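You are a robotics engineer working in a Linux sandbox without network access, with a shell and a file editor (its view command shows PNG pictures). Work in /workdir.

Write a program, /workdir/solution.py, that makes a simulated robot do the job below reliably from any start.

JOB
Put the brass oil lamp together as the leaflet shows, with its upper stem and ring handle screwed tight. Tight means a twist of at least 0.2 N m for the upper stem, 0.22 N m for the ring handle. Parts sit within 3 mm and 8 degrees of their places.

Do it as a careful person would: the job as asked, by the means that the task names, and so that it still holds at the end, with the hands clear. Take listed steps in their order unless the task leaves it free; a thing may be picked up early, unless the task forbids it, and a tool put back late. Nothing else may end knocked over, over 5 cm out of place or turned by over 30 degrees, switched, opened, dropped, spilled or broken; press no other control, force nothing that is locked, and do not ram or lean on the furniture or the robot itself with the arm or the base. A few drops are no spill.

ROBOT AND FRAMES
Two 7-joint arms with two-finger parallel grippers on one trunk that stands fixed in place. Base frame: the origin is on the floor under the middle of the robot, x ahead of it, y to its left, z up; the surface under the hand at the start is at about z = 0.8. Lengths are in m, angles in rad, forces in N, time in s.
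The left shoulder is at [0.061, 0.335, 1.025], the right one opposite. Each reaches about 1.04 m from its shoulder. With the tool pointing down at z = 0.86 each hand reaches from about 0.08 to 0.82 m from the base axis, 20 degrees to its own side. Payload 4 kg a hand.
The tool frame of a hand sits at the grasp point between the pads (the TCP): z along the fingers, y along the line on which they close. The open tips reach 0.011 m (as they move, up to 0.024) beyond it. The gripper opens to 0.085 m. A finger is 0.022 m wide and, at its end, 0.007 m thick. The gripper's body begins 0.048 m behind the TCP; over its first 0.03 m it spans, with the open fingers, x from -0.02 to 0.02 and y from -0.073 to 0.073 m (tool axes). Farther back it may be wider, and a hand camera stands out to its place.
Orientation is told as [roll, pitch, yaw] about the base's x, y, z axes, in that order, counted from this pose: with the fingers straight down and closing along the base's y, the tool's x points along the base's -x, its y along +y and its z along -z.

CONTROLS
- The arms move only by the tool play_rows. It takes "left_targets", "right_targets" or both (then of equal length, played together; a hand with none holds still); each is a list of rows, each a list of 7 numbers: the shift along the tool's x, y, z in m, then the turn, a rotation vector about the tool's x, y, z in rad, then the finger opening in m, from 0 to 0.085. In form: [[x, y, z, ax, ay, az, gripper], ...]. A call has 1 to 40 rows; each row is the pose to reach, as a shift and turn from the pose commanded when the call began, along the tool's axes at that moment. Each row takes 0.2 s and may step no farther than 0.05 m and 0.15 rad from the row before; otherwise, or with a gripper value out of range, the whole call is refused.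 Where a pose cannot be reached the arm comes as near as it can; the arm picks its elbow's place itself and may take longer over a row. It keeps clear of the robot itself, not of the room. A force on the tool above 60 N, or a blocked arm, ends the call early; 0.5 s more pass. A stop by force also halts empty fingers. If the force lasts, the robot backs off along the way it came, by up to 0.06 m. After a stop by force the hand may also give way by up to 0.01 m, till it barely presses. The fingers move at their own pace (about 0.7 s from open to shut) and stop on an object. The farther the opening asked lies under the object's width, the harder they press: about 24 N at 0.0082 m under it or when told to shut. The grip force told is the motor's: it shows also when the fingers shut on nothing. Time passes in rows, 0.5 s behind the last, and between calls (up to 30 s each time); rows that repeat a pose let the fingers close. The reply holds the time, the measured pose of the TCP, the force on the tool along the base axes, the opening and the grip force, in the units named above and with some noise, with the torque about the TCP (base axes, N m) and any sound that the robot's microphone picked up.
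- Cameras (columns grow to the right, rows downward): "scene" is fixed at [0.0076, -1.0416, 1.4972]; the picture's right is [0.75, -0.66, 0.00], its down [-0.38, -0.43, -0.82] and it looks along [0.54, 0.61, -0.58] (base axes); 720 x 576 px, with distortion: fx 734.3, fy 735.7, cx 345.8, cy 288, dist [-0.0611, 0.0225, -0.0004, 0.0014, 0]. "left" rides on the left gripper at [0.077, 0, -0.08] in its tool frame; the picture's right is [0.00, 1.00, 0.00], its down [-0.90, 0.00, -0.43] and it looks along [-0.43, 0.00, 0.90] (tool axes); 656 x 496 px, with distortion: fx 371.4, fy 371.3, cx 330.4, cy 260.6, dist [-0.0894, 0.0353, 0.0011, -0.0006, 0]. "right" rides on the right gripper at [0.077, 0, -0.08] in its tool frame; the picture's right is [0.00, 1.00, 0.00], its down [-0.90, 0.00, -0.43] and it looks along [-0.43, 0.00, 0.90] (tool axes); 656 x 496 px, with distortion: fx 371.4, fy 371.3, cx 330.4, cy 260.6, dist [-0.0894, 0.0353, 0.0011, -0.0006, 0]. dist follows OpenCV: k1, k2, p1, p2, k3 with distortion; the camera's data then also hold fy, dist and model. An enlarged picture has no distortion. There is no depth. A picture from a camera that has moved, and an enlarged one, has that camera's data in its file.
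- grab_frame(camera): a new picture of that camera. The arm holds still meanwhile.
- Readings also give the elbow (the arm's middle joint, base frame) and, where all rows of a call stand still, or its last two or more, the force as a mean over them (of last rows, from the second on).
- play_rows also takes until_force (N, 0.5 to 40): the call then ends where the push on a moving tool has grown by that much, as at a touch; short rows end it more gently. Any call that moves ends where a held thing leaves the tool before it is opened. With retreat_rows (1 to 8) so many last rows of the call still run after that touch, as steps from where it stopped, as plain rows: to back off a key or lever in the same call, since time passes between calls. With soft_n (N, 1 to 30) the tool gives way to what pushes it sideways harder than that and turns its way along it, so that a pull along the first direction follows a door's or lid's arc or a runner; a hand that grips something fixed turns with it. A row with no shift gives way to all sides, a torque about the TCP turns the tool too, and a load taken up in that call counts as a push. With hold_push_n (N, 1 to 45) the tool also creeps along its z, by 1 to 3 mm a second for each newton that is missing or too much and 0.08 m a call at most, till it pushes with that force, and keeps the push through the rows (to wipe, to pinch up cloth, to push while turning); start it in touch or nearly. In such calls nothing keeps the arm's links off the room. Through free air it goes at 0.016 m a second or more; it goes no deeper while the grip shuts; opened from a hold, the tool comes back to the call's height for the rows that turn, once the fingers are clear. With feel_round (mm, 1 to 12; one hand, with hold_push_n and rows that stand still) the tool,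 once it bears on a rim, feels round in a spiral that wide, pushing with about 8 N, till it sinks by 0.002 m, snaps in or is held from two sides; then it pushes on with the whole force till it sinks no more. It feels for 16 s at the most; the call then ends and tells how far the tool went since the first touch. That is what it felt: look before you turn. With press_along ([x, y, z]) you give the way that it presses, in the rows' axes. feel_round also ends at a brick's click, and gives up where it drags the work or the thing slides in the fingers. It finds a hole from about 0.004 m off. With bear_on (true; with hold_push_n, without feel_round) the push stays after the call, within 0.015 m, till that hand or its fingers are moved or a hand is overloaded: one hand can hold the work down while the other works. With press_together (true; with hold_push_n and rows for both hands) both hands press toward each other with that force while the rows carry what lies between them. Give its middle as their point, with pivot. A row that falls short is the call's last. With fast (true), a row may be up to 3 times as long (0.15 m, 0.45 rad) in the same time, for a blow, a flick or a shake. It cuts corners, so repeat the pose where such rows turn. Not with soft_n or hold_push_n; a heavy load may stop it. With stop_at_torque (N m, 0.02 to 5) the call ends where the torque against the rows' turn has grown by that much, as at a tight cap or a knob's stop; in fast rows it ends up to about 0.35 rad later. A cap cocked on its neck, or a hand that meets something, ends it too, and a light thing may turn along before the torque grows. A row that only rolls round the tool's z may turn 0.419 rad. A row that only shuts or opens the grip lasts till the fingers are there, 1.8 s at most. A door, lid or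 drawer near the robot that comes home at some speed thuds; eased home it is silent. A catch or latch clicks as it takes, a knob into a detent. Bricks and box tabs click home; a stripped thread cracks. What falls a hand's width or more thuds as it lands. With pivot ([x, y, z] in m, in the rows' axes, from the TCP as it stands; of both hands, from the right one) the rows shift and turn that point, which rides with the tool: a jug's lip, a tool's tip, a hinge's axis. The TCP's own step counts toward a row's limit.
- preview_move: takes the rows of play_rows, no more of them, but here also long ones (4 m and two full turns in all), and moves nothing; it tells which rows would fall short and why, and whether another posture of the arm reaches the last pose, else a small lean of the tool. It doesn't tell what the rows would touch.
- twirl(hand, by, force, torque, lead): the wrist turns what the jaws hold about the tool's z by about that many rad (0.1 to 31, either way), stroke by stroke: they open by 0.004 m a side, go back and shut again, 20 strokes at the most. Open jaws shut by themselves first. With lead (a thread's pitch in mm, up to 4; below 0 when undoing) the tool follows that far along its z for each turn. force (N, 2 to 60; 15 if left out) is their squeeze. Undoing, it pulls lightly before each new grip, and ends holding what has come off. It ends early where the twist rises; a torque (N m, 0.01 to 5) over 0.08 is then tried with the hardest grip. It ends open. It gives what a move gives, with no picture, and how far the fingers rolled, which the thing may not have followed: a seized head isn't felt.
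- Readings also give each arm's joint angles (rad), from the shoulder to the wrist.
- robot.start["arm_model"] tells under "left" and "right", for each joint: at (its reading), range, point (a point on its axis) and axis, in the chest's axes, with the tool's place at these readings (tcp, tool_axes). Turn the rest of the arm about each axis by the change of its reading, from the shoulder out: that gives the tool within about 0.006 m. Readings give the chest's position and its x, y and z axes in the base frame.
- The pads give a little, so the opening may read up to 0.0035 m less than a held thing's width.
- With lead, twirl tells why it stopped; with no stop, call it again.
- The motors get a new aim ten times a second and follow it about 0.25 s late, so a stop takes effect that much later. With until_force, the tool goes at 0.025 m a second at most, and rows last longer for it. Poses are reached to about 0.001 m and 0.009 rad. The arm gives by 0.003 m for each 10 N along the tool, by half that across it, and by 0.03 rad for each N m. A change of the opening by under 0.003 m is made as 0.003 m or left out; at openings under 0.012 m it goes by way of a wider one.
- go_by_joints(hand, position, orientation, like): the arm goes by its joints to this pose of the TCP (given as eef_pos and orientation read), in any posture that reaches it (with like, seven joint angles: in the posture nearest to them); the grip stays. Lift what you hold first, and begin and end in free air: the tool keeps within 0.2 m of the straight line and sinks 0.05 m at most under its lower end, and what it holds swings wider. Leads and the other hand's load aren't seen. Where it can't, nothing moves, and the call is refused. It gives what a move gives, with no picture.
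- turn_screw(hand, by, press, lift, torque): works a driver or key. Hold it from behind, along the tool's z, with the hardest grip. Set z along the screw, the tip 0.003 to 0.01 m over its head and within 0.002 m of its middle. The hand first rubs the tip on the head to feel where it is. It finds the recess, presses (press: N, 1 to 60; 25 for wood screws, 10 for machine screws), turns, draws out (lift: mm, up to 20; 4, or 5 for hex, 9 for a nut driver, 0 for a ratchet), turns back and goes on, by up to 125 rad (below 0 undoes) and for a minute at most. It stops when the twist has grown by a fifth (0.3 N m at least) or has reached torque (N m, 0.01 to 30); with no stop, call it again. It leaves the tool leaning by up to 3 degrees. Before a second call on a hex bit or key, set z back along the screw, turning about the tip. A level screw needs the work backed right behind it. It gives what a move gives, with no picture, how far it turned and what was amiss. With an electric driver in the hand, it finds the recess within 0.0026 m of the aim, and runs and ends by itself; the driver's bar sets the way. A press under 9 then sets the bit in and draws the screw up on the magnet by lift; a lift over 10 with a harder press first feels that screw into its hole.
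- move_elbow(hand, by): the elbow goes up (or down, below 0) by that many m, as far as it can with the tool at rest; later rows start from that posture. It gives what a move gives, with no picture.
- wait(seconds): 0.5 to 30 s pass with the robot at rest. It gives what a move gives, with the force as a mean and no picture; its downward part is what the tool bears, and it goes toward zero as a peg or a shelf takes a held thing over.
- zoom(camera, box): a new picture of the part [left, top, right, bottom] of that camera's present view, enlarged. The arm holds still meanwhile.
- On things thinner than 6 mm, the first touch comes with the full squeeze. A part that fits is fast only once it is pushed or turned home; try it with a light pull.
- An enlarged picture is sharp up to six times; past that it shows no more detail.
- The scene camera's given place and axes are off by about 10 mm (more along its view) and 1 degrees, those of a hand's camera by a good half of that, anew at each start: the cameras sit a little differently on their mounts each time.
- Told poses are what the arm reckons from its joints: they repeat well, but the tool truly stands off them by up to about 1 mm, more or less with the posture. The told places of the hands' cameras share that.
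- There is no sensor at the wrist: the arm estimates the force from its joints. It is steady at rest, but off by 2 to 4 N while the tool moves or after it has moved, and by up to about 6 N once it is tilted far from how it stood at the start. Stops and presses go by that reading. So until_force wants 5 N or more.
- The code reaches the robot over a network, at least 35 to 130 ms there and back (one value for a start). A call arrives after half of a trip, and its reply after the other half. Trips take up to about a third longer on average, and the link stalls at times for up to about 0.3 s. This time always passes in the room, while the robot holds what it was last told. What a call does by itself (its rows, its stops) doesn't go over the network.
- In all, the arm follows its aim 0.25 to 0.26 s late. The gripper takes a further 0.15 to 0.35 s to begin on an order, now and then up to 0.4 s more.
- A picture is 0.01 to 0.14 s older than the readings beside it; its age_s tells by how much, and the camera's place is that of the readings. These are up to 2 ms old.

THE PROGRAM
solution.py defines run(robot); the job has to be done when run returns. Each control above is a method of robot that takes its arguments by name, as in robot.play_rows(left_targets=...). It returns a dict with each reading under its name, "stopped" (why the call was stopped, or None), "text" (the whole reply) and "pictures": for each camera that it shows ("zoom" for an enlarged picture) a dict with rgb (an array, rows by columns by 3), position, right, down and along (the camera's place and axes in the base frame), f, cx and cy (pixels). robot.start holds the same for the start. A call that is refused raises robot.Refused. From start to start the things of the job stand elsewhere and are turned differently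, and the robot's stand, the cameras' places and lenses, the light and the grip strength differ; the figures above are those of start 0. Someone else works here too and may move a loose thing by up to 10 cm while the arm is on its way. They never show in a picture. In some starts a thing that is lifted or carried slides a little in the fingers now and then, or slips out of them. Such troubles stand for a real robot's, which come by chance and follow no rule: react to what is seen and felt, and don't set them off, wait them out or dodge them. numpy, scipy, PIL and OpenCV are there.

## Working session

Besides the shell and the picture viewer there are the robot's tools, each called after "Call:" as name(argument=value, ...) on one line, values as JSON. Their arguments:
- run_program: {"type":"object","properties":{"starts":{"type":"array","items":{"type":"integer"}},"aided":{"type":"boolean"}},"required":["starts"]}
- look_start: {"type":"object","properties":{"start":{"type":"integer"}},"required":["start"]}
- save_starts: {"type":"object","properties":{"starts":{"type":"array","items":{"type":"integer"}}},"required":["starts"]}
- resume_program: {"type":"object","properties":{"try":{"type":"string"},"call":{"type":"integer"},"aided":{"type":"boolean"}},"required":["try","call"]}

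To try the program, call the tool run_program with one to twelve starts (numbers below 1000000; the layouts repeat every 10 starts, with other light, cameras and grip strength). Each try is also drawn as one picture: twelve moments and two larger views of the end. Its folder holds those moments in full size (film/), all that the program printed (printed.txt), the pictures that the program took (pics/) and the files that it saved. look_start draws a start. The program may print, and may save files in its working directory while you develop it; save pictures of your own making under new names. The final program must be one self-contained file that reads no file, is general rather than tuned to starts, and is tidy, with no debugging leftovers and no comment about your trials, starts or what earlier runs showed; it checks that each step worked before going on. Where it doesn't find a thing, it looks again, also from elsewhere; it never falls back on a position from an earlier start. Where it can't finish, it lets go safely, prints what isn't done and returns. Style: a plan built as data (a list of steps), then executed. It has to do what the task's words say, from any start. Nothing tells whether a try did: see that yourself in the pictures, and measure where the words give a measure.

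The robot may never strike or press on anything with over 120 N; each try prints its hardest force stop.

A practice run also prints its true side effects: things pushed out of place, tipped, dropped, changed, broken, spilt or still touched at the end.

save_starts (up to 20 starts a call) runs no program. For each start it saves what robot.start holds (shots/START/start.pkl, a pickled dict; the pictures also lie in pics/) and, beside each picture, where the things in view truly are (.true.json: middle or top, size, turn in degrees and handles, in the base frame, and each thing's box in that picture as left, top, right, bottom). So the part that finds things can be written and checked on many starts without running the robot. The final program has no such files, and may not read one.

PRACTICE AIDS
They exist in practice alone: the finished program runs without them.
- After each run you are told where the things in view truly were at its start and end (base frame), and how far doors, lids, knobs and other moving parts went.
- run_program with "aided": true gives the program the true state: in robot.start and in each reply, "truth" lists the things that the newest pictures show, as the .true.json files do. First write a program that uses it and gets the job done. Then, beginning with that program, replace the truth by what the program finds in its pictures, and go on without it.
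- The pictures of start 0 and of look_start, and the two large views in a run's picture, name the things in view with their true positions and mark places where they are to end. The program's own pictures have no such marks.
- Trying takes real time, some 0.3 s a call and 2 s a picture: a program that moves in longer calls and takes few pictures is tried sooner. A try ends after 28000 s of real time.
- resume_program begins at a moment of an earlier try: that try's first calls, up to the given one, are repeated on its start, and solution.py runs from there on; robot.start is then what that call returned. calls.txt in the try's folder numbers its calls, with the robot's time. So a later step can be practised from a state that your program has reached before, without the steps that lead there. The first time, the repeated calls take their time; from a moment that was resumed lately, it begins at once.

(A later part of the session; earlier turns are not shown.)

```bash
cd /workdir && cat src/a_math.py src/b_shapes.py src/c_parts.py src/d_view.py src/e_fit.py
```

```text
"""Puts the brass oil lamp together as its leaflet shows."""
import itertools
from dataclasses import dataclass, field

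import cv2
import numpy as np
from scipy import ndimage
from scipy.spatial import cKDTree
from scipy.spatial.transform import Rotation

cv2.setNumThreads(1)

MM = 0.001
DEG = np.pi / 180
EX, EY, UP = np.eye(3)
HANDS = ("left", "right")
SIDE = {"left": 1, "right": -1}


# ---------------------------------------------------------------- poses

def unit(v):
    v = np.asarray(v, float)
    return v / np.maximum(np.linalg.norm(v, axis=-1, keepdims=True), 1e-12)


def rot(vector):
    return Rotation.from_rotvec(vector).as_matrix()


def rotvec(R):
    return Rotation.from_matrix(R).as_rotvec()


def pose(R=np.eye(3), p=(0.0, 0.0, 0.0)):
    """A 4 x 4 pose, or a stack of them."""
    R, p = np.asarray(R), np.asarray(p)
    T = np.zeros(np.broadcast_shapes(R.shape[:-2], p.shape[:-1]) + (4, 4))
    T[..., :3, :3], T[..., :3, 3], T[..., 3, 3] = R, p, 1
    return T


def inv(T):
    R = np.swapaxes(T[..., :3, :3], -1, -2)
    return pose(R, -(R @ T[..., :3, 3:])[..., 0])


def apply(T, points):
    return np.asarray(points) @ T[:3, :3].T + T[:3, 3]


def shifted(T, by):
    return pose(T[..., :3, :3], T[..., :3, 3] + by)


def spin(angle):
    """A turn about z."""
    return pose(rot(np.multiply.outer(angle, UP)))


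def swing(a, b):
    """The shortest rotation that takes direction a to direction b."""
    axis = np.cross(a, b)
    if np.linalg.norm(axis) < 1e-9:
        axis = np.cross(a, (0.6, 0.8, 0.0))
    return rot(unit(axis) * angle_between(a, b))


def angle_between(a, b):
    return np.arccos(np.clip((unit(a) * unit(b)).sum(-1), -1, 1))


def wrap(angle, period=2 * np.pi):
    return (angle + period / 2) % period - period / 2


def heading(T):
    """How far a roughly upright pose is turned about the vertical."""
    return np.arctan2(T[1, 0] - T[0, 1], T[0, 0] + T[1, 1])


def thin_out(points, cell):
    """One point for each cell of a grid."""
    key = np.floor(points / cell).astype(np.int64) @ np.array([1 << 40, 1 << 20, 1])
    return points[np.unique(key, return_index=True)[1]]


# ---------------------------------------------------------------- shapes

def lathe(profile, sides=32, T=np.eye(4), flutes=(0, 0.0)):
    """Rings of vertices for a closed (radius, height) profile given in mm, counterclockwise."""
    r, z = np.array(profile, float).T[:, :, None] * MM
    a = np.arange(sides) * 2 * np.pi / sides
    r = r * (1 - flutes[1] * np.abs(np.sin(flutes[0] * a / 2)))
    return apply(T, np.stack([r * np.cos(a), r * np.sin(a), z + 0 * a], -1))


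def prism(outline, low, high, T=np.eye(4), hole=None):
    """Rings of vertices for a counterclockwise outline in mm, drawn up from low to high."""
    outline = np.array(outline, float)
    hole = np.tile(outline.mean(0), (len(outline), 1)) if hole is None else np.array(hole, float)
    rings = [np.c_[ring, np.full(len(ring), z)]
             for ring, z in ((hole, low), (outline, low), (outline, high), (hole, high))]
    return apply(T, np.array(rings) * MM)


def oblong(half_x, half_y, x=0.0, y=0.0):
    return [(x + a * half_x, y + b * half_y) for a, b in ((1, -1), (1, 1), (-1, 1), (-1, -1))]


def tube(a, b, radius):
    """A round bar between two points given in mm."""
    length = np.linalg.norm(np.subtract(b, a))
    T = pose(swing(UP, np.subtract(b, a)), np.array(a) * MM)
    return lathe([(0, 0), (radius, 0), (radius, length), (0, length)], 12, T)


class Shape:
    """A solid made of lofts: its faces, points along its edges and points over its surface."""

    def __init__(self, *lofts):
        faces, normals, edges = [], [], []
        for V in lofts:
            ahead, above = np.roll(V, -1, 1), np.roll(V, -1, 0)
            quads = np.stack([V, ahead, np.roll(ahead, -1, 0), above], 2)
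            N = np.cross(quads[:, :, 2] - V, above - ahead)
            real = np.linalg.norm(N, axis=-1) > 1e-10
            N = unit(N)
            faces.append(quads[real])
            normals.append(N[real])
            for end, axis in ((ahead, 0), (above, 1)):
                keep = real & np.roll(real, 1, axis) & (np.linalg.norm(end - V, axis=-1) > 1e-6)
                edges.append(np.stack([V, end, N, np.roll(N, 1, axis)], 2)[keep])
        self.faces, self.normals = np.concatenate(faces), np.concatenate(normals)
        self.vertices = thin_out(self.faces.reshape(-1, 3), 0.2 * MM)
        self.low, self.high = self.vertices.min(0), self.vertices.max(0)
        self.middle = (self.low + self.high) / 2
        self.radius = np.linalg.norm(self.vertices - self.middle, axis=1).max()
        self._sample_edges(np.concatenate(edges))
        self._clouds = {}

    def _sample_edges(self, edges):
        a, b = edges[:, 0], edges[:, 1]
        length = np.linalg.norm(b - a, axis=1)
        count = np.ceil(length / np.clip(self.radius / 20, 1 * MM, 2.5 * MM)).astype(int)
        k = np.repeat(np.arange(len(a)), count)
        along = (np.arange(len(k)) - np.repeat(np.cumsum(count) - count, count) + 0.5) / count[k]
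        self.edge_at = a[k] + (b - a)[k] * along[:, None]
        self.edge_along, self.edge_length = unit(b - a)[k], (length / count)[k]
        self.edge_normals = edges[k, 2:]
        self.edge_sharp = angle_between(edges[k, 2], edges[k, 3]) > 50 * DEG

    def cloud(self, cell):
        """Points over the surface, about one cell apart."""
        if cell not in self._clouds:
            sides = np.linalg.norm(self.faces - np.roll(self.faces, -1, 1), axis=2)
            counts = np.ceil(np.maximum(sides[:, :2], sides[:, 2:]) / cell * 1.3).astype(int) + 1
            points = []
            for n, m in np.unique(counts, axis=0):
                u, v = (g.ravel() for g in np.meshgrid(np.linspace(0, 1, n), np.linspace(0, 1, m)))
                mix = np.stack([(1 - u) * (1 - v), u * (1 - v), u * v, (1 - u) * v], 1)
                points.append((mix @ self.faces[(counts == (n, m)).all(1)]).reshape(-1, 3))
            self._clouds[cell] = thin_out(np.concatenate(points), cell)
        return self._clouds[cell]


CAMERA = pose(rot(rotvec(np.array([[0, -0.9026, -0.4305], [1, 0, 0], [0, -0.4305, 0.9026]]))), (0.077, 0.0, -0.081))
def fingers_in(view): return []

# ---------------------------------------------------------------- pictures

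def ramp(x, zero, one):
    return np.clip((x - zero) / (one - zero), 0, 1)


class View:
    """One picture without distortion, with the place of its camera."""

    def __init__(self, picture, hand, mount, gap):
        self.hand, self.gap = hand, gap
        self.K = np.array([[picture["f"], 0, picture["cx"]],
                           [0, picture.get("fy", picture["f"]), picture["cy"]], [0, 0, 1]])
        self.rgb = np.ascontiguousarray(picture["rgb"])
        if "dist" in picture:
            self.rgb = cv2.undistort(self.rgb, self.K, np.array(picture["dist"]))
        axes = np.stack([picture["right"], picture["down"], picture["along"]], 1)
        self.told = pose(rot(rotvec(axes)), picture["position"])
        self.T = self.told @ mount
        self.size = np.array(self.rgb.shape[1::-1])
        self._layers = None

    @property
    def eye(self):
        return self.T[:3, 3]

    @property
    def tool(self):
        return self.T @ inv(CAMERA)

    def project(self, points):
        x = (points - self.eye) @ (self.T[:3, :3] @ self.K.T)
        return x[..., :2] / np.maximum(x[..., 2:], 1e-3), x[..., 2]

    def rays(self, uv):
        """Directions in the camera's axes, of depth one."""
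        return np.concatenate([uv, np.ones(uv.shape[:-1] + (1,))], -1) @ np.linalg.inv(self.K).T

    def inside(self, uv, border=2):
        return ((uv >= border) & (uv < self.size - border)).all(-1)

    def onto_plane(self, image, origin, cell, shape):
        """An image of this view as it falls on a level grid; rows run along x, columns along y."""
        grid = np.array([[0, cell, origin[0]], [cell, 0, origin[1]], [0, 0, origin[2]], [0, 0, 1]])
        return cv2.warpPerspective(image, self.K @ inv(self.T)[:3] @ grid, shape[::-1],
                                   flags=cv2.INTER_LINEAR | cv2.WARP_INVERSE_MAP)

    @property
    def layers(self):
        """Lightness, two hues and how much like brass each pixel looks."""
        if self._layers is None:
            r, g, b = np.moveaxis(np.log(cv2.GaussianBlur(self.rgb.astype(np.float32), (0, 0), 0.8) + 12), 2, 0)
            warm, yellow = r - g, g - b
            brass = ramp(yellow + 0.6 * warm, 0.3, 0.6) * ramp(warm, -0.2, -0.08)
            self._layers = np.dstack([g, warm, yellow, brass]).astype(np.float32)
        return self._layers


# ---------------------------------------------------------------- fitting shapes to pictures

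def first_hit(view, uv, bodies):
    """The depth at which the rays through these pixels first meet a (shape, pose) of the list."""
    depth = np.full(len(uv), np.inf)
    if not len(uv):
        return depth
    rays, low, high = view.rays(uv), uv.min(0), uv.max(0)
    for shape, T in bodies:
        C = inv(view.T) @ T
        x = apply(C, shape.middle)
        if x[2] > 2 * shape.radius:
            centre, reach = (view.K @ x)[:2] / x[2], 1.6 * view.K[0, 0] * shape.radius / (x[2] - shape.radius)
            if (centre + reach < low).any() or (centre - reach > high).any():
                continue
        normals = shape.normals @ C[:3, :3].T
        offset = (normals * apply(C, shape.faces[:, 0])).sum(1)
        faces = apply(C, shape.faces[offset < 0].reshape(-1, 3)).reshape(-1, 4, 3)
        normals, offset = normals[offset < 0], offset[offset < 0]
        walls = np.cross(faces, np.roll(faces, -1, 1)).astype(np.float32)
        flat = rays.astype(np.float32)
        within = flat @ walls[:, 0].T <= 0
        for k in (1, 2, 3):
            within &= flat @ walls[:, k].T <= 0
        ray, face = np.nonzero(within)
        np.minimum.at(depth, ray, offset[face] / np.minimum((rays[ray] * normals[face]).sum(1), -1e-9))
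    return depth


def visible_edges(view, shape, T, others, most=260):
    """Points on the outline and sharp edges of a shape that a view shows.

    Gives their places, outward directions in the picture, the lengths they stand for and
    whether each lies on the outline against the background.
    """
    sight = unit(shape.edge_at - apply(inv(T), view.eye))
    facing = (shape.edge_normals * sight[:, None]).sum(2)
    contour = facing[:, 0] * facing[:, 1] < 0
    k = np.nonzero(contour | (shape.edge_sharp & (facing.max(1) < 0)))[0]
    k = k[view.inside(view.project(apply(T, shape.edge_at[k]))[0], 4)]
    share = max(1.0, len(k) / (2 * most))
    k = k[(np.arange(int(len(k) / share)) * share).astype(int)]
    at = apply(T, shape.edge_at[k])
    across = np.cross(shape.edge_along[k], sight[k])
    length = shape.edge_length[k] * np.linalg.norm(across, axis=1) * share
    across = unit(across) * np.where((across * shape.edge_normals[k].sum(1)).sum(1) < 0, -1, 1)[:, None]
    uv, depth = view.project(at)
    tangent = unit(view.project(at + MM * shape.edge_along[k] @ T[:3, :3].T)[0] - uv)
    normal = tangent[:, ::-1] * (1, -1)
    normal *= np.where((normal * (view.project(at + MM * across @ T[:3, :3].T)[0] - uv)).sum(1) < 0, -1, 1)[:, None]
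    pixel = (view.K[0, 0] / depth)[:, None]
    own = first_hit(view, uv + normal * pixel * 0.15 * MM, [(shape, T)])
    keep = own > depth - 0.8 * MM
    outline = contour[k] & np.isinf(own)
    if others and keep.any():
        beside = np.concatenate([(uv + normal * pixel * side * MM)[keep] for side in (-0.7, 0.7)])
        keep[keep] = first_hit(view, beside, others).reshape(2, -1).min(0) > depth[keep] - 1 * MM
    return at[keep], normal[keep], length[keep], outline[keep]


def find_edges(view, at, normal, outline, reach):
    """How far along its normal (m) the picture shows each edge point, and how clearly."""
    uv, depth = view.project(at)
    pixel = view.K[0, 0] / depth
    step = np.maximum(reach * pixel / 12, 0.5)
    index = np.arange(-16, 17)
    line = uv[:, None] + normal[:, None] * (step[:, None] * index)[..., None]
    aside = (normal[:, ::-1] * (1, -1) * np.clip(0.3 * MM * pixel, 0.7, 2.5)[:, None])[:, None]
    profile = sum(cv2.remap(view.layers, (line + side * aside).astype(np.float32), None, cv2.INTER_LINEAR,
                            borderMode=cv2.BORDER_REPLICATE) for side in (-1, 0, 1)) / 3
    wide = (step < 0.8)[:, None, None]
    slope = np.where(wide, profile[:, 6:-2] - profile[:, 2:-6], profile[:, 5:-3] - profile[:, 3:-5])
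    contrast = np.sqrt((slope[..., :3] ** 2) @ np.float32([1, 3, 3]))
    total = np.cumsum(profile[..., 3], 1) - profile[..., 3] / 2
    drop = (2 * total[:, 4:-4] - total[:, :-8] - total[:, 8:]) / 4
    strength = contrast / (contrast + 0.35) * np.where(outline[:, None], 0.45 + 0.9 * np.maximum(drop, -0.3), 0.6)
    offset = index[4:-4] * (step / pixel)[:, None]
    best = (strength * np.exp(-0.5 * (offset / reach) ** 2))[:, 1:-1].argmax(1) + 1
    rows = np.arange(len(at))
    for _ in range(2):
        best = np.clip(best + contrast[rows[:, None], best[:, None] + (-1, 0, 1)].argmax(1) - 1, 1, 23)
    a, b, c = (contrast[rows, best + d] for d in (-1, 0, 1))
    fine = np.clip((a - c) / np.minimum(2 * (a - 2 * b + c), -1e-6), -0.5, 0.5)
    return offset[rows, best] + fine * step / pixel, strength[rows, best]


def fit(shape, T, views, others=(), reaches=(4, 2.5, 1.5, 0.8), slack=(10 * MM,) * 3 + (0.5,) * 3, frame=None):
    """Moves a shape till its edges lie on those in the views.

    slack: how far it is likely to be off, along and about the axes of frame.
    Gives the pose and the share of its edges that the pictures bear out.
    """
    F = pose(p=apply(T, shape.middle)) if frame is None else frame
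    start, state, support = T, np.zeros(6), 0.0
    prior = 1 / np.array(slack) ** 2
    for reach in reaches:
        rows, gaps, weights, lengths, sizes = [], [], [], [], []
        for view in views:
            at, normal, length, outline = visible_edges(view, shape, T, [*others, *fingers_in(view)])
            if len(at) < 3:
                continue
            gap, strength = find_edges(view, at, normal, outline, reach * MM)
            uv, depth = view.project(at)
            push = np.c_[normal, -(normal * view.rays(uv)[:, :2]).sum(1)] @ view.T[:3, :3].T @ F[:3, :3]
            rows.append(np.c_[push, np.cross(apply(inv(F), at) - state[:3], push)])
            gaps.append(gap)
            weights.append(strength)
            lengths.append(length * np.where(outline, 1.0, 0.6))
            sizes.append(depth / view.K[0, 0])
        if not rows:
            return start, 0.0
        J, gap, strength, length, size = map(np.concatenate, (rows, gaps, weights, lengths, sizes))
        sharp = np.maximum(0.15 * MM, 0.45 * size)
        move = np.zeros(6)
        for tolerance in (0.6, 0.4, 0.25, 0.2, 0.2):
            scale = np.maximum(sharp, tolerance * reach * MM)
            w = np.maximum(strength, 0) * length / (3 * MM) / (scale ** 2 + (gap - J @ move) ** 2) ** 2 * scale ** 2
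            move = np.linalg.solve(J.T @ (J * w[:, None]) + np.diag(prior), J.T @ (w * gap) - prior * state)
        state = np.r_[state[:3] + move[:3], rotvec(rot(move[3:]) @ rot(state[3:]))]
        T = F @ pose(rot(state[3:]), state[:3]) @ inv(F) @ start
        close = np.exp(-0.5 * ((gap - J @ move) / (2 * sharp)) ** 2)
        support = (close * ramp(strength, 0.05, 0.25) * length).sum() / max(length.sum(), 1e-9)
    return T, support
```

```bash
cd /workdir && cat src/x_core.py dev.py lg.py mont.py truths.py
```

```text
import numpy as np, cv2, pickle, time, os, sys
from scipy.spatial.transform import Rotation

UP = np.array([0.0, 0.0, 1.0])
TOOL_DOWN = np.diag([-1.0, 1.0, -1.0])

def unit(v):
    v = np.asarray(v, float)
    return v / np.maximum(np.linalg.norm(v, axis=-1, keepdims=True), 1e-12)
def rot(v): return Rotation.from_rotvec(v).as_matrix()
def rotvec(R): return Rotation.from_matrix(R).as_rotvec()
def pose(R=np.eye(3), p=(0, 0, 0)):
    T = np.eye(4); T[:3, :3] = R; T[:3, 3] = p
    return T
def inv(T): return pose(T[:3, :3].T, -T[:3, :3].T @ T[:3, 3])

class Chain:
    def __init__(self, model, chest):
        R, t = np.eye(3), np.zeros(3)
        axes, points = [], []
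        for a, p, q in zip(model["axis"], model["point"], model["at"]):
            a, p = unit(a), np.array(p)
            axes.append(R @ a); points.append(R @ p + t)
            Q = rot(-q * a)
            R, t = R @ Q, t + R @ (p - Q @ p)
        self.home = pose(R @ np.array(model["tool_axes"]).T, R @ model["tcp"] + t)
        self.axes, self.points, self.chest = np.array(axes), np.array(points), chest
        self.limit = np.array(model["range"])
        self.sign = np.sign(self.axes.sum(1))
        self.upper, self.fore, self.hand = np.diff([*self.points[[1, 3, 5], 2], self.home[2, 3]])
    def forward(self, q):
        n = len(q)
        R, t = np.tile(self.chest[:3, :3], (n, 1, 1)), np.tile(self.chest[:3, 3], (n, 1))
        axes, points = np.empty((n, 7, 3)), np.empty((n, 7, 3))
        for j in range(7):
            axes[:, j], points[:, j] = R @ self.axes[j], R @ self.points[j] + t
            R = R @ rot(q[:, j, None] * self.axes[j])
            t = points[:, j] - R @ self.points[j]
        T = np.tile(np.eye(4), (n, 1, 1))
        T[:, :3, :3], T[:, :3, 3] = R @ self.home[:3, :3], R @ self.home[:3, 3] + t
        return T, axes, points
    def solutions(self, T, swivels=np.linspace(-1.6,1.6,17)):
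        T = inv(self.chest) @ T
        w = T[:3, 3] - self.hand * T[:3, 2] - np.array([*self.points[0, :2], self.points[1, 2]])
        d = np.linalg.norm(w); u = w / d
        c = (d*d - self.upper**2 - self.fore**2) / (2*self.upper*self.fore)
        if abs(c) > 0.995: return np.zeros((0,7))
        q4 = np.arccos(c)
        a = np.arctan2(self.fore*np.sin(q4), self.upper+self.fore*c)
        e1 = unit(UP - u*u[2]); e2 = np.cross(u, e1)
        out=[]
        for s in swivels:
            e = np.cos(s)*e1+np.sin(s)*e2
            z = np.cos(a)*u+np.sin(a)*e; y = np.cross(e,u)
            R3 = np.stack([np.cross(y,z),y,z],1)
            A = Rotation.from_matrix(R3).as_euler('ZYZ')
            B = Rotation.from_matrix((R3@rot([0,q4,0])).T@T[:3,:3]@self.home[:3,:3].T).as_euler('ZYZ')
            for A_ in (A,[A[0]+np.pi,-A[1],A[2]+np.pi]):
                for B_ in (B,[B[0]+np.pi,-B[1],B[2]+np.pi]):
                    q=(np.array([*A_,q4,*B_])*self.sign+np.pi)%(2*np.pi)-np.pi
                    if np.all(q>self.limit[:,0]+.05) and np.all(q<self.limit[:,1]-.05): out.append(q)
        return np.array(out).reshape(-1,7)

def tool(p, yaw=0.0, tilt=0.0):
    "yaw: heading of tool -x when vertical (0: camera on robot side). tilt>0: camera goes up"
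    return pose(rot([0,0,yaw]) @ TOOL_DOWN @ rot([0,tilt,0]), p)

class Bot:
    def __init__(s, robot):
        s.robot=robot; s.last=robot.start; s.log=[]
        st=robot.start
        chest=pose(np.array(st['chest axes']).T, st['chest position'])
        s.chain={h:Chain(st['arm_model'][h],chest) for h in ('left','right')}
        s.grip={h:0.085 for h in s.chain}
    def call(s,name,**k):
        r=getattr(s.robot,name)(**k)
        if 'left_eef_pos' in r: s.last=r
        if r.get('stopped'): print('STOPPED',name,r['stopped'])
        return r
    def T(s,h): return pose(Rotation.from_euler('xyz',s.last[h+'_orientation']).as_matrix()@TOOL_DOWN,s.last[h+'_eef_pos'])
    def q(s,h): return np.array(s.last[h+'_joint angles'])
    def line(s,h,T,grip=None,step=0.03,turn=0.12,hold=0,**k):
        if grip is not None: s.grip[h]=grip
        D=inv(s.T(h))@T; v=rotvec(D[:3,:3])
        n=int(max(1,np.ceil(np.linalg.norm(D[:3,3])/step),np.ceil(np.linalg.norm(v)/turn)))
        rows=[[*(D[:3,3]*min(i/n,1)),*(v*min(i/n,1)),s.grip[h]] for i in range(1,n+1+hold)]
        return s.call('play_rows',**{h+'_targets':rows},**k)
    def fingers(s,h,g,n=1):
        s.grip[h]=g
        return s.call('play_rows',**{h+'_targets':[[0,0,0,0,0,0,g]]*n})
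    def go(s,h,T,like=None):
        Q=s.chain[h].solutions(T)
        if not len(Q): print('NO IK',T[:3,3]); return None
        el=s.chain[h].forward(Q)[2][:,3,2]
        c=np.abs(Q-s.q(h))@np.array([1,1,1,1,.5,.5,.2])-8*el
        q=Q[np.argmin(c)]
        r=s.call('go_by_joints',hand=h,position=T[:3,3].tolist(),orientation=Rotation.from_matrix(T[:3,:3]@TOOL_DOWN).as_euler('xyz').tolist(),like=q.tolist())

        return r
    def keep(s,tag,h,r,name):
        p=dict(r['pictures'][name]); p.update(tag=tag,hand=h,T=s.T(h) if h!='scene' else None,reply={k:v for k,v in r.items() if k!='pictures'},last={k:v for k,v in s.last.items() if k not in('pictures',)})
        p['rgb']=cv2.imencode('.png',p['rgb'])[1]
        s.log.append(p); return r['pictures'][name]
    def shot(s,h,tag=''):
        return s.keep(tag,h,s.call('grab_frame',camera=h),h)
    def zoom(s,h,P,size,tag=''):
        c=s.robot.start['pictures'][h]
        C=s.T(h)@CAM
        x=C[:3,:3].T@(np.array(P)-C[:3,3]); u=x[:2]/x[2]; r2=u@u
        u=u*(1+c['dist'][0]*r2+c['dist'][1]*r2*r2)*c['f']+[c['cx'],c['cy']]
        w=size/x[2]*c['f']/2
        box=[max(0,u[0]-w*1.32),max(0,u[1]-w),min(656,u[0]+w*1.32),min(496,u[1]+w)]
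        return s.keep(tag,h,s.call('zoom',camera=h,box=[int(b) for b in box]),'zoom')
    def save(s): pickle.dump(s.log,open('log.pkl','wb'))
CAM=pose(np.array([[0,1,0],[-.9026,0,-.4305],[-.4305,0,.9026]]).T,[0.077,0,-0.081])
def look_pose(P,az,el,dist,off=0.0,flip=False):
    "camera at dist from P, looking along heading az, el below horizontal. off: target this far above the picture's middle"
    d=np.array([np.cos(az)*np.cos(el),np.sin(az)*np.cos(el),-np.sin(el)])
    r=np.array([np.sin(az),-np.cos(az),0])*(1 if flip else -1)
    R=np.stack([r,np.cross(d,r),d],1)@rot([-off,0,0])
    return pose(R,np.array(P)-d*dist)@inv(CAM)
"""dev helpers: loads src modules into one namespace"""
import glob,os,sys,pickle,time,json
sys.path.insert(0,'/workdir')
for _f in sorted(glob.glob('/workdir/src/[a-w]_*.py')):
    exec(compile(open(_f).read(),_f,'exec'),globals())
from mont import mont
from lg import load
def overlay(v,bodies,others=(),crop=None,up=1,gamma=0.75,flip=False,col=None):
    im=(255*(v.rgb/255.)**gamma).astype(np.uint8)
    if up!=1: im=cv2.resize(im,None,fx=up,fy=up,interpolation=cv2.INTER_CUBIC)
    allp=[]
    for i,(s,T) in enumerate(bodies):
        at,n,l,o=visible_edges(v,s,T,[*others,*[b for j,b in enumerate(bodies) if j!=i],*fingers_in(v)],most=3000)
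        uv=(v.project(at)[0]+.5)*up-.5; allp.append(uv)
        for p,k,nn in zip(uv,o,n):
            t=np.array([nn[1],-nn[0]])*1.5
            cv2.line(im,tuple(((p-t)*16).astype(int).tolist()),tuple(((p+t)*16).astype(int).tolist()),col or ((255,0,255) if k else (0,255,255)),1,cv2.LINE_AA,4)
    if crop is not None and len(np.concatenate(allp)):
        P=np.concatenate(allp);a=np.maximum(P.min(0)-crop,0).astype(int);b=(P.max(0)+crop).astype(int);im=im[a[1]:b[1],a[0]:b[0]]
    return np.ascontiguousarray(im[::-1,::-1] if flip else im)
import pickle,cv2,numpy as np
np.set_printoptions(precision=4,suppress=True,linewidth=160)
def load(run,name='log.pkl'):
    L=pickle.load(open(f'/workdir/runs/{run}/{name}','rb'))
    for p in L: p['rgb']=cv2.imdecode(p['rgb'],1)
    return L
import sys
from PIL import Image
def mont(files,out,cols,scale=1.0):
    ims=[Image.open(f).convert('RGB') if isinstance(f,str) else Image.fromarray(f) for f in files]
    w=max(i.width for i in ims);h=max(i.height for i in ims)
    w=int(w*scale);h=int(h*scale)
    rows=(len(ims)+cols-1)//cols
    M=Image.new('RGB',(w*cols,h*rows))
    for k,i in enumerate(ims):
        if scale!=1: i=i.resize((int(i.width*scale),int(i.height*scale)),Image.LANCZOS)
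        M.paste(i,((k%cols)*w,(k//cols)*h))
    M.save(out)
if __name__=='__main__':
    mont(sys.argv[4:],sys.argv[1],int(sys.argv[2]),float(sys.argv[3]))
import json,glob,pickle,sys
for s in sys.argv[1:]:
    d={}
    for c in ('scene','left','right'):
        j=json.load(open(f'shots/{s}/pics/000_{c}.true.json'))
        if s=='0' and c=='left': print(str(j)[:700])
        T=j if isinstance(j,list) else j.get('things',j)
        for t in T: d[(t['name'],tuple(t['centre']))]=t
    st=pickle.load(open(f'shots/{s}/start.pkl','rb'))
    print('START',s,st['left_eef_pos'],st['right_eef_pos'],st['chest position'],st['pictures']['scene']['position'])
    for k in sorted(d):
        t=d[k];print('   %-14s'%t['name'],t['centre'],'yaw',t['yaw'],'tilt',t['tilt'],t['foot_top_z'])
```

```bash
cd /workdir && cat tmp/cal.py tmp/model.py tmp/e1.py && ls runs/004_start0 runs/005_start0 start0/pics shots/0 shots/0/pics
```

```text
import sys; sys.path[:0]=['/workdir','/workdir/src']
from lg import *
from x_core import *
from scipy.optimize import least_squares
class View:
    def __init__(s,p,use_eef=False):
        s.hand=p['hand'];s.tag=p['tag']
        s.K=np.array([[p['f'],0,p['cx']],[0,p.get('fy',p['f']),p['cy']],[0,0,1]])
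        s.rgb=cv2.undistort(p['rgb'],s.K,np.array(p['dist'])) if 'dist' in p else p['rgb']
        R=Rotation.from_matrix(np.stack([p['right'],p['down'],p['along']],1)).as_matrix()
        s.told=pose(R,p['position']) if not use_eef else p['T']@CAM
        s.told[:3,:3]=Rotation.from_matrix(s.told[:3,:3]).as_matrix()
        s.T=s.told.copy(); s.eef=p['T']
    def project(s,P):
        x=(P-s.T[:3,3])@s.T[:3,:3]@s.K.T
        return x[...,:2]/x[...,2:],x[...,2]
    def rays(s,uv): return np.concatenate([uv,np.ones(uv.shape[:-1]+(1,))],-1)@np.linalg.inv(s.K).T
X0,Y0,NX,NY=0.40,-0.62,650,1270
def ortho(v,z):
    H=v.K@inv(v.T)[:3]@np.array([[0,.001,X0],[.001,0,Y0],[0,0,z],[0,0,1]])
    g=v.rgb.astype(np.float32)@np.float32([.3,.3,.4])
    ok=np.zeros(g.shape,np.uint8); ok[8:330,8:-8]=1; ok[330:-8,200:460]=1
    fl=cv2.INTER_LINEAR|cv2.WARP_INVERSE_MAP
    o=cv2.warpPerspective(np.log(g+10),H,(NY,NX),flags=fl); m=cv2.warpPerspective(ok,H,(NY,NX),flags=fl)
    return o,cv2.erode(m,np.ones((33,33)))
def tracks(V,z,reach):
    O=[ortho(v,z) for v in V]; taken=np.ones((NX,NY),np.uint8); obs=[];n=0;w=14
    taken[:40]=taken[-40:]=0;taken[:,:40]=taken[:,-40:]=0
    for i,(o,m) in enumerate(O):
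        rgb=V[i].rgb
        pts=cv2.goodFeaturesToTrack(cv2.GaussianBlur(o,(0,0),1.5),150,0.002,28,mask=m&taken,blockSize=15)
        if pts is None: continue
        for c,r in pts.reshape(-1,2).astype(int):
            t=o[r-w:r+w+1,c-w:c+w+1]
            if t.std()>0.35: continue
            got=[]
            for j,(o2,m2) in enumerate(O):
                if not m2[r,c]: continue
                S=cv2.matchTemplate(o2[r-w-reach:r+w+reach+1,c-w-reach:c+w+reach+1],t,cv2.TM_CCOEFF_NORMED)
                a,b=np.unravel_index(S.argmax(),S.shape)
                if S[a,b]<0.85 or min(a,b)==0 or max(a,b)==2*reach: continue
                N=S[a-1:a+2,b-1:b+2]
                Hs=np.array([[N[0,1]+N[2,1]-2*N[1,1],(N[0,0]+N[2,2]-N[0,2]-N[2,0])/4],[0,N[1,0]+N[1,2]-2*N[1,1]]]);Hs[1,0]=Hs[0,1]
                if np.linalg.eigvalsh(Hs)[1]>-0.004: continue
                da,db=-np.linalg.solve(Hs,[(N[2,1]-N[0,1])/2,(N[1,2]-N[1,0])/2]) if j!=i else (0,0)
                P=np.array([X0+(r+a+da-reach)*.001,Y0+(c+b+db-reach)*.001,z])
                got.append((n,j,*V[j].rays(V[j].project(P)[0])))
            if len(got)>=3: obs+=got;n+=1;cv2.circle(taken,(int(c),int(r)),20,0,-1)
    return np.array(obs)
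def calibrate(V,verbose=True,extra=0):
    hands=['left','right'];x=np.zeros(13+extra)
    hv=np.array([hands.index(v.hand) for v in V]);told=np.array([v.told for v in V])
    def poses(x):
        M=np.array([pose(rot(x[6*k:6*k+3]),x[6*k+3:6*k+6]) for k in (0,1)])
        T=told@M[hv]
        if extra: T[:,:3,3]+=np.outer(hv-.5,x[13:16])
        return T
    for reach,scale in ((16,2.),(5,.5),(4,.3)):
        obs=tracks(V,0.8+x[12],reach);k=obs[:,0].astype(int);j=obs[:,1].astype(int);w=np.ones(len(k))
        def dev(x):
            T=poses(x)[j];d=np.einsum('nij,nj->ni',T[:,:3,:3],obs[:,2:])
            P=T[:,:2,3]+d[:,:2]*((0.8+x[12]-T[:,2,3])/d[:,2])[:,None]
            mean=np.stack([np.bincount(k,w*P[:,a])/np.bincount(k,w) for a in (0,1)],1)
            return (P-mean[k])*1000
        for it in range(12):
            r=dev(x);sc=scale*max(1,3-it*.5)
            e=(r*r).sum(1); et=np.bincount(k,e*w)/np.bincount(k,w)
            w=1/(1+(e+et[k])/sc**2/2)**2
            J=np.stack([(dev(x+1e-5*u)-dev(x)).ravel()/1e-5 for u in np.eye(len(x))],1);W=np.repeat(w,2)
            A=J.T@(J*W[:,None])/scale**2+np.eye(len(x))/.01**2
            x=x-np.linalg.solve(A,J.T@(W*dev(x).ravel())/scale**2+x/.01**2)
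        for v,T in zip(V,poses(x)): v.T=T
        r=dev(x);e=np.linalg.norm(r,axis=1)
        if verbose: print(reach,len(k),k.max(),'med',np.median(e).round(3),(x*1000).round(1))
    if verbose>1:
        for i,v in enumerate(V): print(v.hand,(j==i).sum(),np.median(r[j==i],0).round(2),np.median(e[j==i]).round(2))
    return x
if __name__=='__main__':
  for run in ('005_start0','005_start7','005_start1','005_start3'):
    L=load(run)
    for use,extra in ((False,0),(False,3),(True,3)):
        t=time.time();x=calibrate([View(p,use) for p in L],2 if run.endswith('0') and not use and extra else 1,extra);print('----',time.time()-t)
from dev import *
np.set_printoptions(precision=1,suppress=True,linewidth=200)
def ring(R,r,z): 
    a=np.arange(16)*2*np.pi/16
    return lathe(np.c_[R+r*np.cos(a),r*np.sin(a)],32,pose(rot([np.pi/2,0,0]),(0,0,z*MM)))
def font(p):
    L=[lathe([(p[0],0),(p[1],0),(p[2],p[3]),(p[4],p[5]),(p[6],p[7]),(p[8],40),(p[9],40),(p[9],6),(p[10],6),(p[10],p[11]),(p[0],p[11])])]
    for k in range(4):
        S=spin(k*np.pi/2)
        L+=[apply(S,tube((24,0,p[12]),(p[13],0,p[14]),p[15])),apply(S,tube((p[13],0,p[14]),(p[16],0,p[17]),p[15])),
            lathe([(0,p[18]),(p[19],p[18]),(p[20],p[21]),(p[20],p[22]),(p[23],p[22]),(p[23],p[22]-11),(0,p[22]-11)],20,S@pose(p=(p[24]*MM,0,0)))]
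    return L
def bar(p):
    return [lathe([(p[0],0),(p[1],0),(p[1],p[2]),(p[0],p[2])])]+[f for s in (1,-1) for f in (prism(oblong((p[5]-p[6]-9)/2,p[3],s*(p[5]-p[6]+9)/2),p[4],p[10]),prism(oblong(p[6],p[7],s*p[5]),0,p[11],hole=oblong(p[8],p[9],s*p[5])))]
SH=pose(np.array([[0,0,1],[1,0,0],[0,1,0.]]))
def shade(p):
    half=[(p[0],p[1]),(p[2],p[3]),(p[4],p[5]),(p[6],p[7])]
    return [prism(half+[(0,p[8])]+[(-a,b) for a,b in half[::-1]],-p[9],p[9],SH),prism(oblong(p[10],p[11]/2,0,p[11]/2),-2,2,SH)]
M={
'upper stem':(lambda p:[lathe([(4,0),(p[0],0),(p[0],p[1]),(p[2],p[3]),(p[4],p[5]),(p[6],p[7]),(p[8],p[9]),(p[8],p[10]),(p[11],p[10]),(p[11],p[12]),(p[13],p[14]),(0,p[14]),(0,12),(4,12)],24)],[13.3,16,7,21,10.5,28,7,35,12.5,38.5,41,4,74.5,2.8,76]),
'ring handle':(lambda p:[lathe([(4,0),(p[0],0),(p[0],p[1]),(p[2],p[3]),(0,p[3]),(0,10),(4,10)],24),ring(p[4],p[5],p[6])],[11.5,11,6,18,16.8,3.7,34.5]),
'fluted collar':(lambda p:[lathe([(p[0],p[1]),(p[2],p[1]),(p[3],p[4]),(p[3],p[5]),(p[6],p[7]),(p[0],p[7])],32,flutes=(8,p[9]/100)),lathe([(5,0),(p[8],0),(p[8],p[1]),(5,p[1])])],[5,3.5,13,14.2,4.5,11,13,12,10,10]),
'shade bar':(bar,[4.7,10.5,16,2.7,5,57,6.5,12.5,2.6,8.6,11,16]),
'lamp shade':(shade,[8,14,23,27,27,48,21,66,73,1,7.5,15]),
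'font lid':(lambda p:[lathe([(p[0],0),(p[1],0),(p[1],p[2]),(p[3],p[4]),(p[5],p[6]),(p[5],p[7]),(p[0],p[7])])],[4.8,27,2,20.5,8,10.5,10.5,20]),
'baluster':(lambda p:[lathe([(p[0],0),(p[1],0),(p[1],p[2]),(p[3],p[4]),(p[5],p[6]),(p[7],p[8]),(p[9],p[10]),(p[11],p[12]),(p[11],38),(p[0],38)])],[5,15,3.5,9,7,16,15,16,18,10,32,14.5,34.5]),
'drip pan':(lambda p:[lathe([(p[0],0),(p[1],0),(p[2],p[3]),(p[2],p[4]),(p[2]-1.5,p[4]),(30,3),(p[5],p[6]),(p[5],p[7]),(p[0],p[7])],48)],[4.8,30,55,6,8,12,3,16]),
'oil font':(font,[4.8,14,24,5,28,16,28,24,25,21.5,7,34,12,42,12,4,55,22,21,6,9.3,25,40,5.2,57.5]),
'wick holder':(lambda p:[lathe([(0,0),(4.5,0),(4.5,10),(p[0],10),(p[0],p[1]),(p[2],p[3]),(0,p[3])],24)],[8,26,3.5,29]),
'brass bead':(lambda p:[lathe([(p[0],0),(p[1],0),(p[2],p[3]),(p[4],p[5]),(p[6],p[7]),(p[0],p[7])])],[4.8,9,13.5,5.5,13.5,12.5,9,18]),
'lamp foot':(lambda p:[lathe([(0,0),(p[0],0),(p[0],p[1]),(p[2],p[3]),(p[4],p[5]),(p[6],p[7]),(p[8],p[9]),(p[10],p[11]),(p[10],p[12]),(4,p[12]),(4,171),(3,172),(0,172)],48)],[65,3,62,6,52,13,23,20,15,25,16,26,28]),
}
P0={'upper stem':((.708,-.39,.826),rot([0,0,146*DEG])@rot([0,92*DEG,0])),'ring handle':((.565,-.351,.822),rot([0,0,-102*DEG])@rot([0,101*DEG,0])@rot([0,0,np.pi/2])),
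'fluted collar':((.646,-.362,.82),rot([0,0,92*DEG])),'shade bar':((.53,-.261,.822),rot([0,0,30*DEG])),'lamp shade':((.7,-.22,.8505),np.eye(3)),'font lid':((.535,-.095,.81),np.eye(3)),
'baluster':((.509,.169,.833),np.eye(3)),'drip pan':((.675,.24,.822),np.eye(3)),'oil font':((.66,.11,.834),rot([0,0,np.pi/4])),'wick holder':((.52,.27,.8185),np.eye(3)),'brass bead':((.478,.046,.814),rot([0,0,-155*DEG])@rot([0,56*DEG,0])),'lamp foot':((.65,-.06,.886),np.eye(3))}
mount={'left':pose(rot(np.array([-1.7,-3.6,3.6])*MM),np.array([-3.6,-6.1,7.7])*MM),'right':pose(rot(np.array([-2.,6.3,3.2])*MM),np.array([-.5,3.4,1.7])*MM)}
off={'left':np.array([1.3,.8,-1.7]),'right':np.array([-1.4,-.5,-2.0])}
def views_of(run):
    V={}
    for p in load(run):
        if p['tag'].endswith(('top','side')):
            v=View(p,p['hand'],mount[p['hand']],.085); v.T=shifted(v.T,off[p['hand']]*MM); v.tag=p['tag']; V.setdefault(p['tag'].rsplit(' ',1)[0],[]).append(v)
    return V
def tune(name,V,p=None,its=(2,1.5,1,1,.6,.6)):
    B,p0=M[name];p0=np.array(p0 if p is None else p,float);p=p0.copy();S=Shape(*B(p))
    c,R=P0[name];T=pose(R,np.array(c)-R@S.middle)
    upright=R[2,2]>.99
    oth=[(Shape(prism(oblong(115,130),0,14)),pose(p=(.615,.17,.8)))] if name=='wick holder' else [(Shape(prism(oblong(8,13.5),0,13)),pose(p=(.7,-.22,.814)))] if name=='lamp shade' else []
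    T,s=fit(S,T,V,oth,(4,3,2,2,1),(.003,)*3+((.005,.005,.1) if upright else (.2,)*3))
    print(name,'centre err',(apply(T,S.middle)-c)*1000,'axis',T[:3,2].round(3).tolist())
    Ts=[T]*len(V)
    for reach in its:
        S=Shape(*B(p));D=[]
        for i in range(len(p)):
            for d in (.01,-.01):
                q=p.copy();q[i]+=d;S2=Shape(*B(q))
                if len(S2.edge_at)==len(S.edge_at): D.append((S2.edge_at-S.edge_at)/d/MM);break
            else: D.append(0*S.edge_at)
        D=np.array(D);tree=cKDTree(S.edge_at);Js=[];G=[];W=[]
        for k,v in enumerate(V):
            at,n,l,o=visible_edges(v,S,Ts[k],oth,600);g,st=find_edges(v,at,n,o,reach*MM)
            uv,_=v.project(at);push=np.c_[n,-(n*v.rays(uv)[:,:2]).sum(1)]@v.T[:3,:3].T
            idx=tree.query(apply(inv(Ts[k]),at))[1]
            J=np.zeros((len(at),len(p)+2*len(V)));J[:,:len(p)]=np.einsum('pnk,nk->np',D[:,idx],push@T[:3,:3]);J[:,len(p)+2*k:len(p)+2*k+2]=push@v.T[:3,:2]
            Js.append(J);G.append(g/MM);W.append(np.maximum(st,0)*l/MM)
        J,G,W=map(np.concatenate,(Js,G,W));x=np.zeros(J.shape[1])
        for sc in (1,.6,.4,.3,.3):
            w=W/(1+((G-J@x)/(sc*reach))**2)**2
            x=np.linalg.solve(J.T@(J*w[:,None])+np.eye(len(x))*.15,J.T@(w*G)-.15*np.r_[p-p0,np.zeros(2*len(V))])
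        p+=x[:len(p)]
        Ts=[shifted(Ts[k],v.T[:3,:2]@x[len(p)+2*k:len(p)+2*k+2]*MM) for k,v in enumerate(V)]
    S=Shape(*B(p));print('   ',p)
    return [overlay(v,[(S,T)],oth,crop=12,flip='side' in v.tag) for v,T in zip(V,Ts)]
if __name__=='__main__':
    V=views_of('004_start0');V3=views_of('003_start0');ims=[]
    for n in sys.argv[1:] or M: ims+=tune(n,V[n]+(V3[n] if n in('brass bead',) else []))
    mont(ims[:12],'tmp/a.png',4,.7)
    if ims[12:]: mont(ims[12:],'tmp/b.png',4,.7)
def run(robot):
    b=Bot(robot); d=np.radians
    try:
      b.go('left',tool([.5,.2,1.10],np.pi,0))
      P=np.array([.5,.2,1.17])
      b.go('right',tool([.5,-.2,1.15],np.pi,d(25)))
      T=look_pose(P,d(80),d(3),.36,flip=True); T=look_pose(P,d(80),d(12),.36,flip=True)
      print(b.q('right'),b.last['right_elbow'],T[:3,3]); print(np.round(b.chain['right'].solutions(T),2)[::3])
      D=inv(b.T('right'))@T; v=rotvec(D[:3,:3])
      print(robot.preview_move(right_targets=[[*D[:3,3],*v,.085]]))
      T0=b.T('right')
      for k in (1,2,3,4):
        b.line('right',T0@pose(rot(v*k/4),D[:3,3]*k/4)); print(b.q('right'),b.last['right_elbow'],b.last['time'])
      for yaw,g in ((np.pi,.03),(np.pi/2,.03),(np.pi/2,.085),(3*np.pi/2,.016)):
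        b.fingers('left',g)
        b.go('left',tool([.5,.2,1.08],yaw,0)); b.call('wait',seconds=0.5)
        b.keep('grip%g'%g,'right',b.call('zoom',camera='right',box=[150,80,510,400]),'zoom'); b.log[-1]['other']=b.T('left')
      for ax in (0,1,2):
        out=[];p0=np.array(b.last['left_eef_pos'])
        for dx in [.0004]*8+[-.0004]*8:
          r=[0,0,0,0,0,0,.016]; r[ax]=dx
          b.call('play_rows',left_targets=[r]); out.append(round(float((b.last['left_eef_pos']-p0)@b.T('left')[:3,ax]*1000),1))
        print(ax,out)
    finally: b.save()
runs/004_start0:
calls.txt
film
film.png
log.pkl
pics
printed.txt
solution.py

runs/005_start0:
calls.txt
film
film.png
log.pkl
pics
printed.txt
solution.py

shots/0:
pics
start.pkl

shots/0/pics:
000_left.json
000_left.png
000_left.true.json
000_right.json
000_right.png
000_right.true.json
000_scene.json
000_scene.png
000_scene.true.json

start0/pics:
000_left.json
000_left.png
000_right.json
000_right.png
000_scene.json
000_scene.png
```

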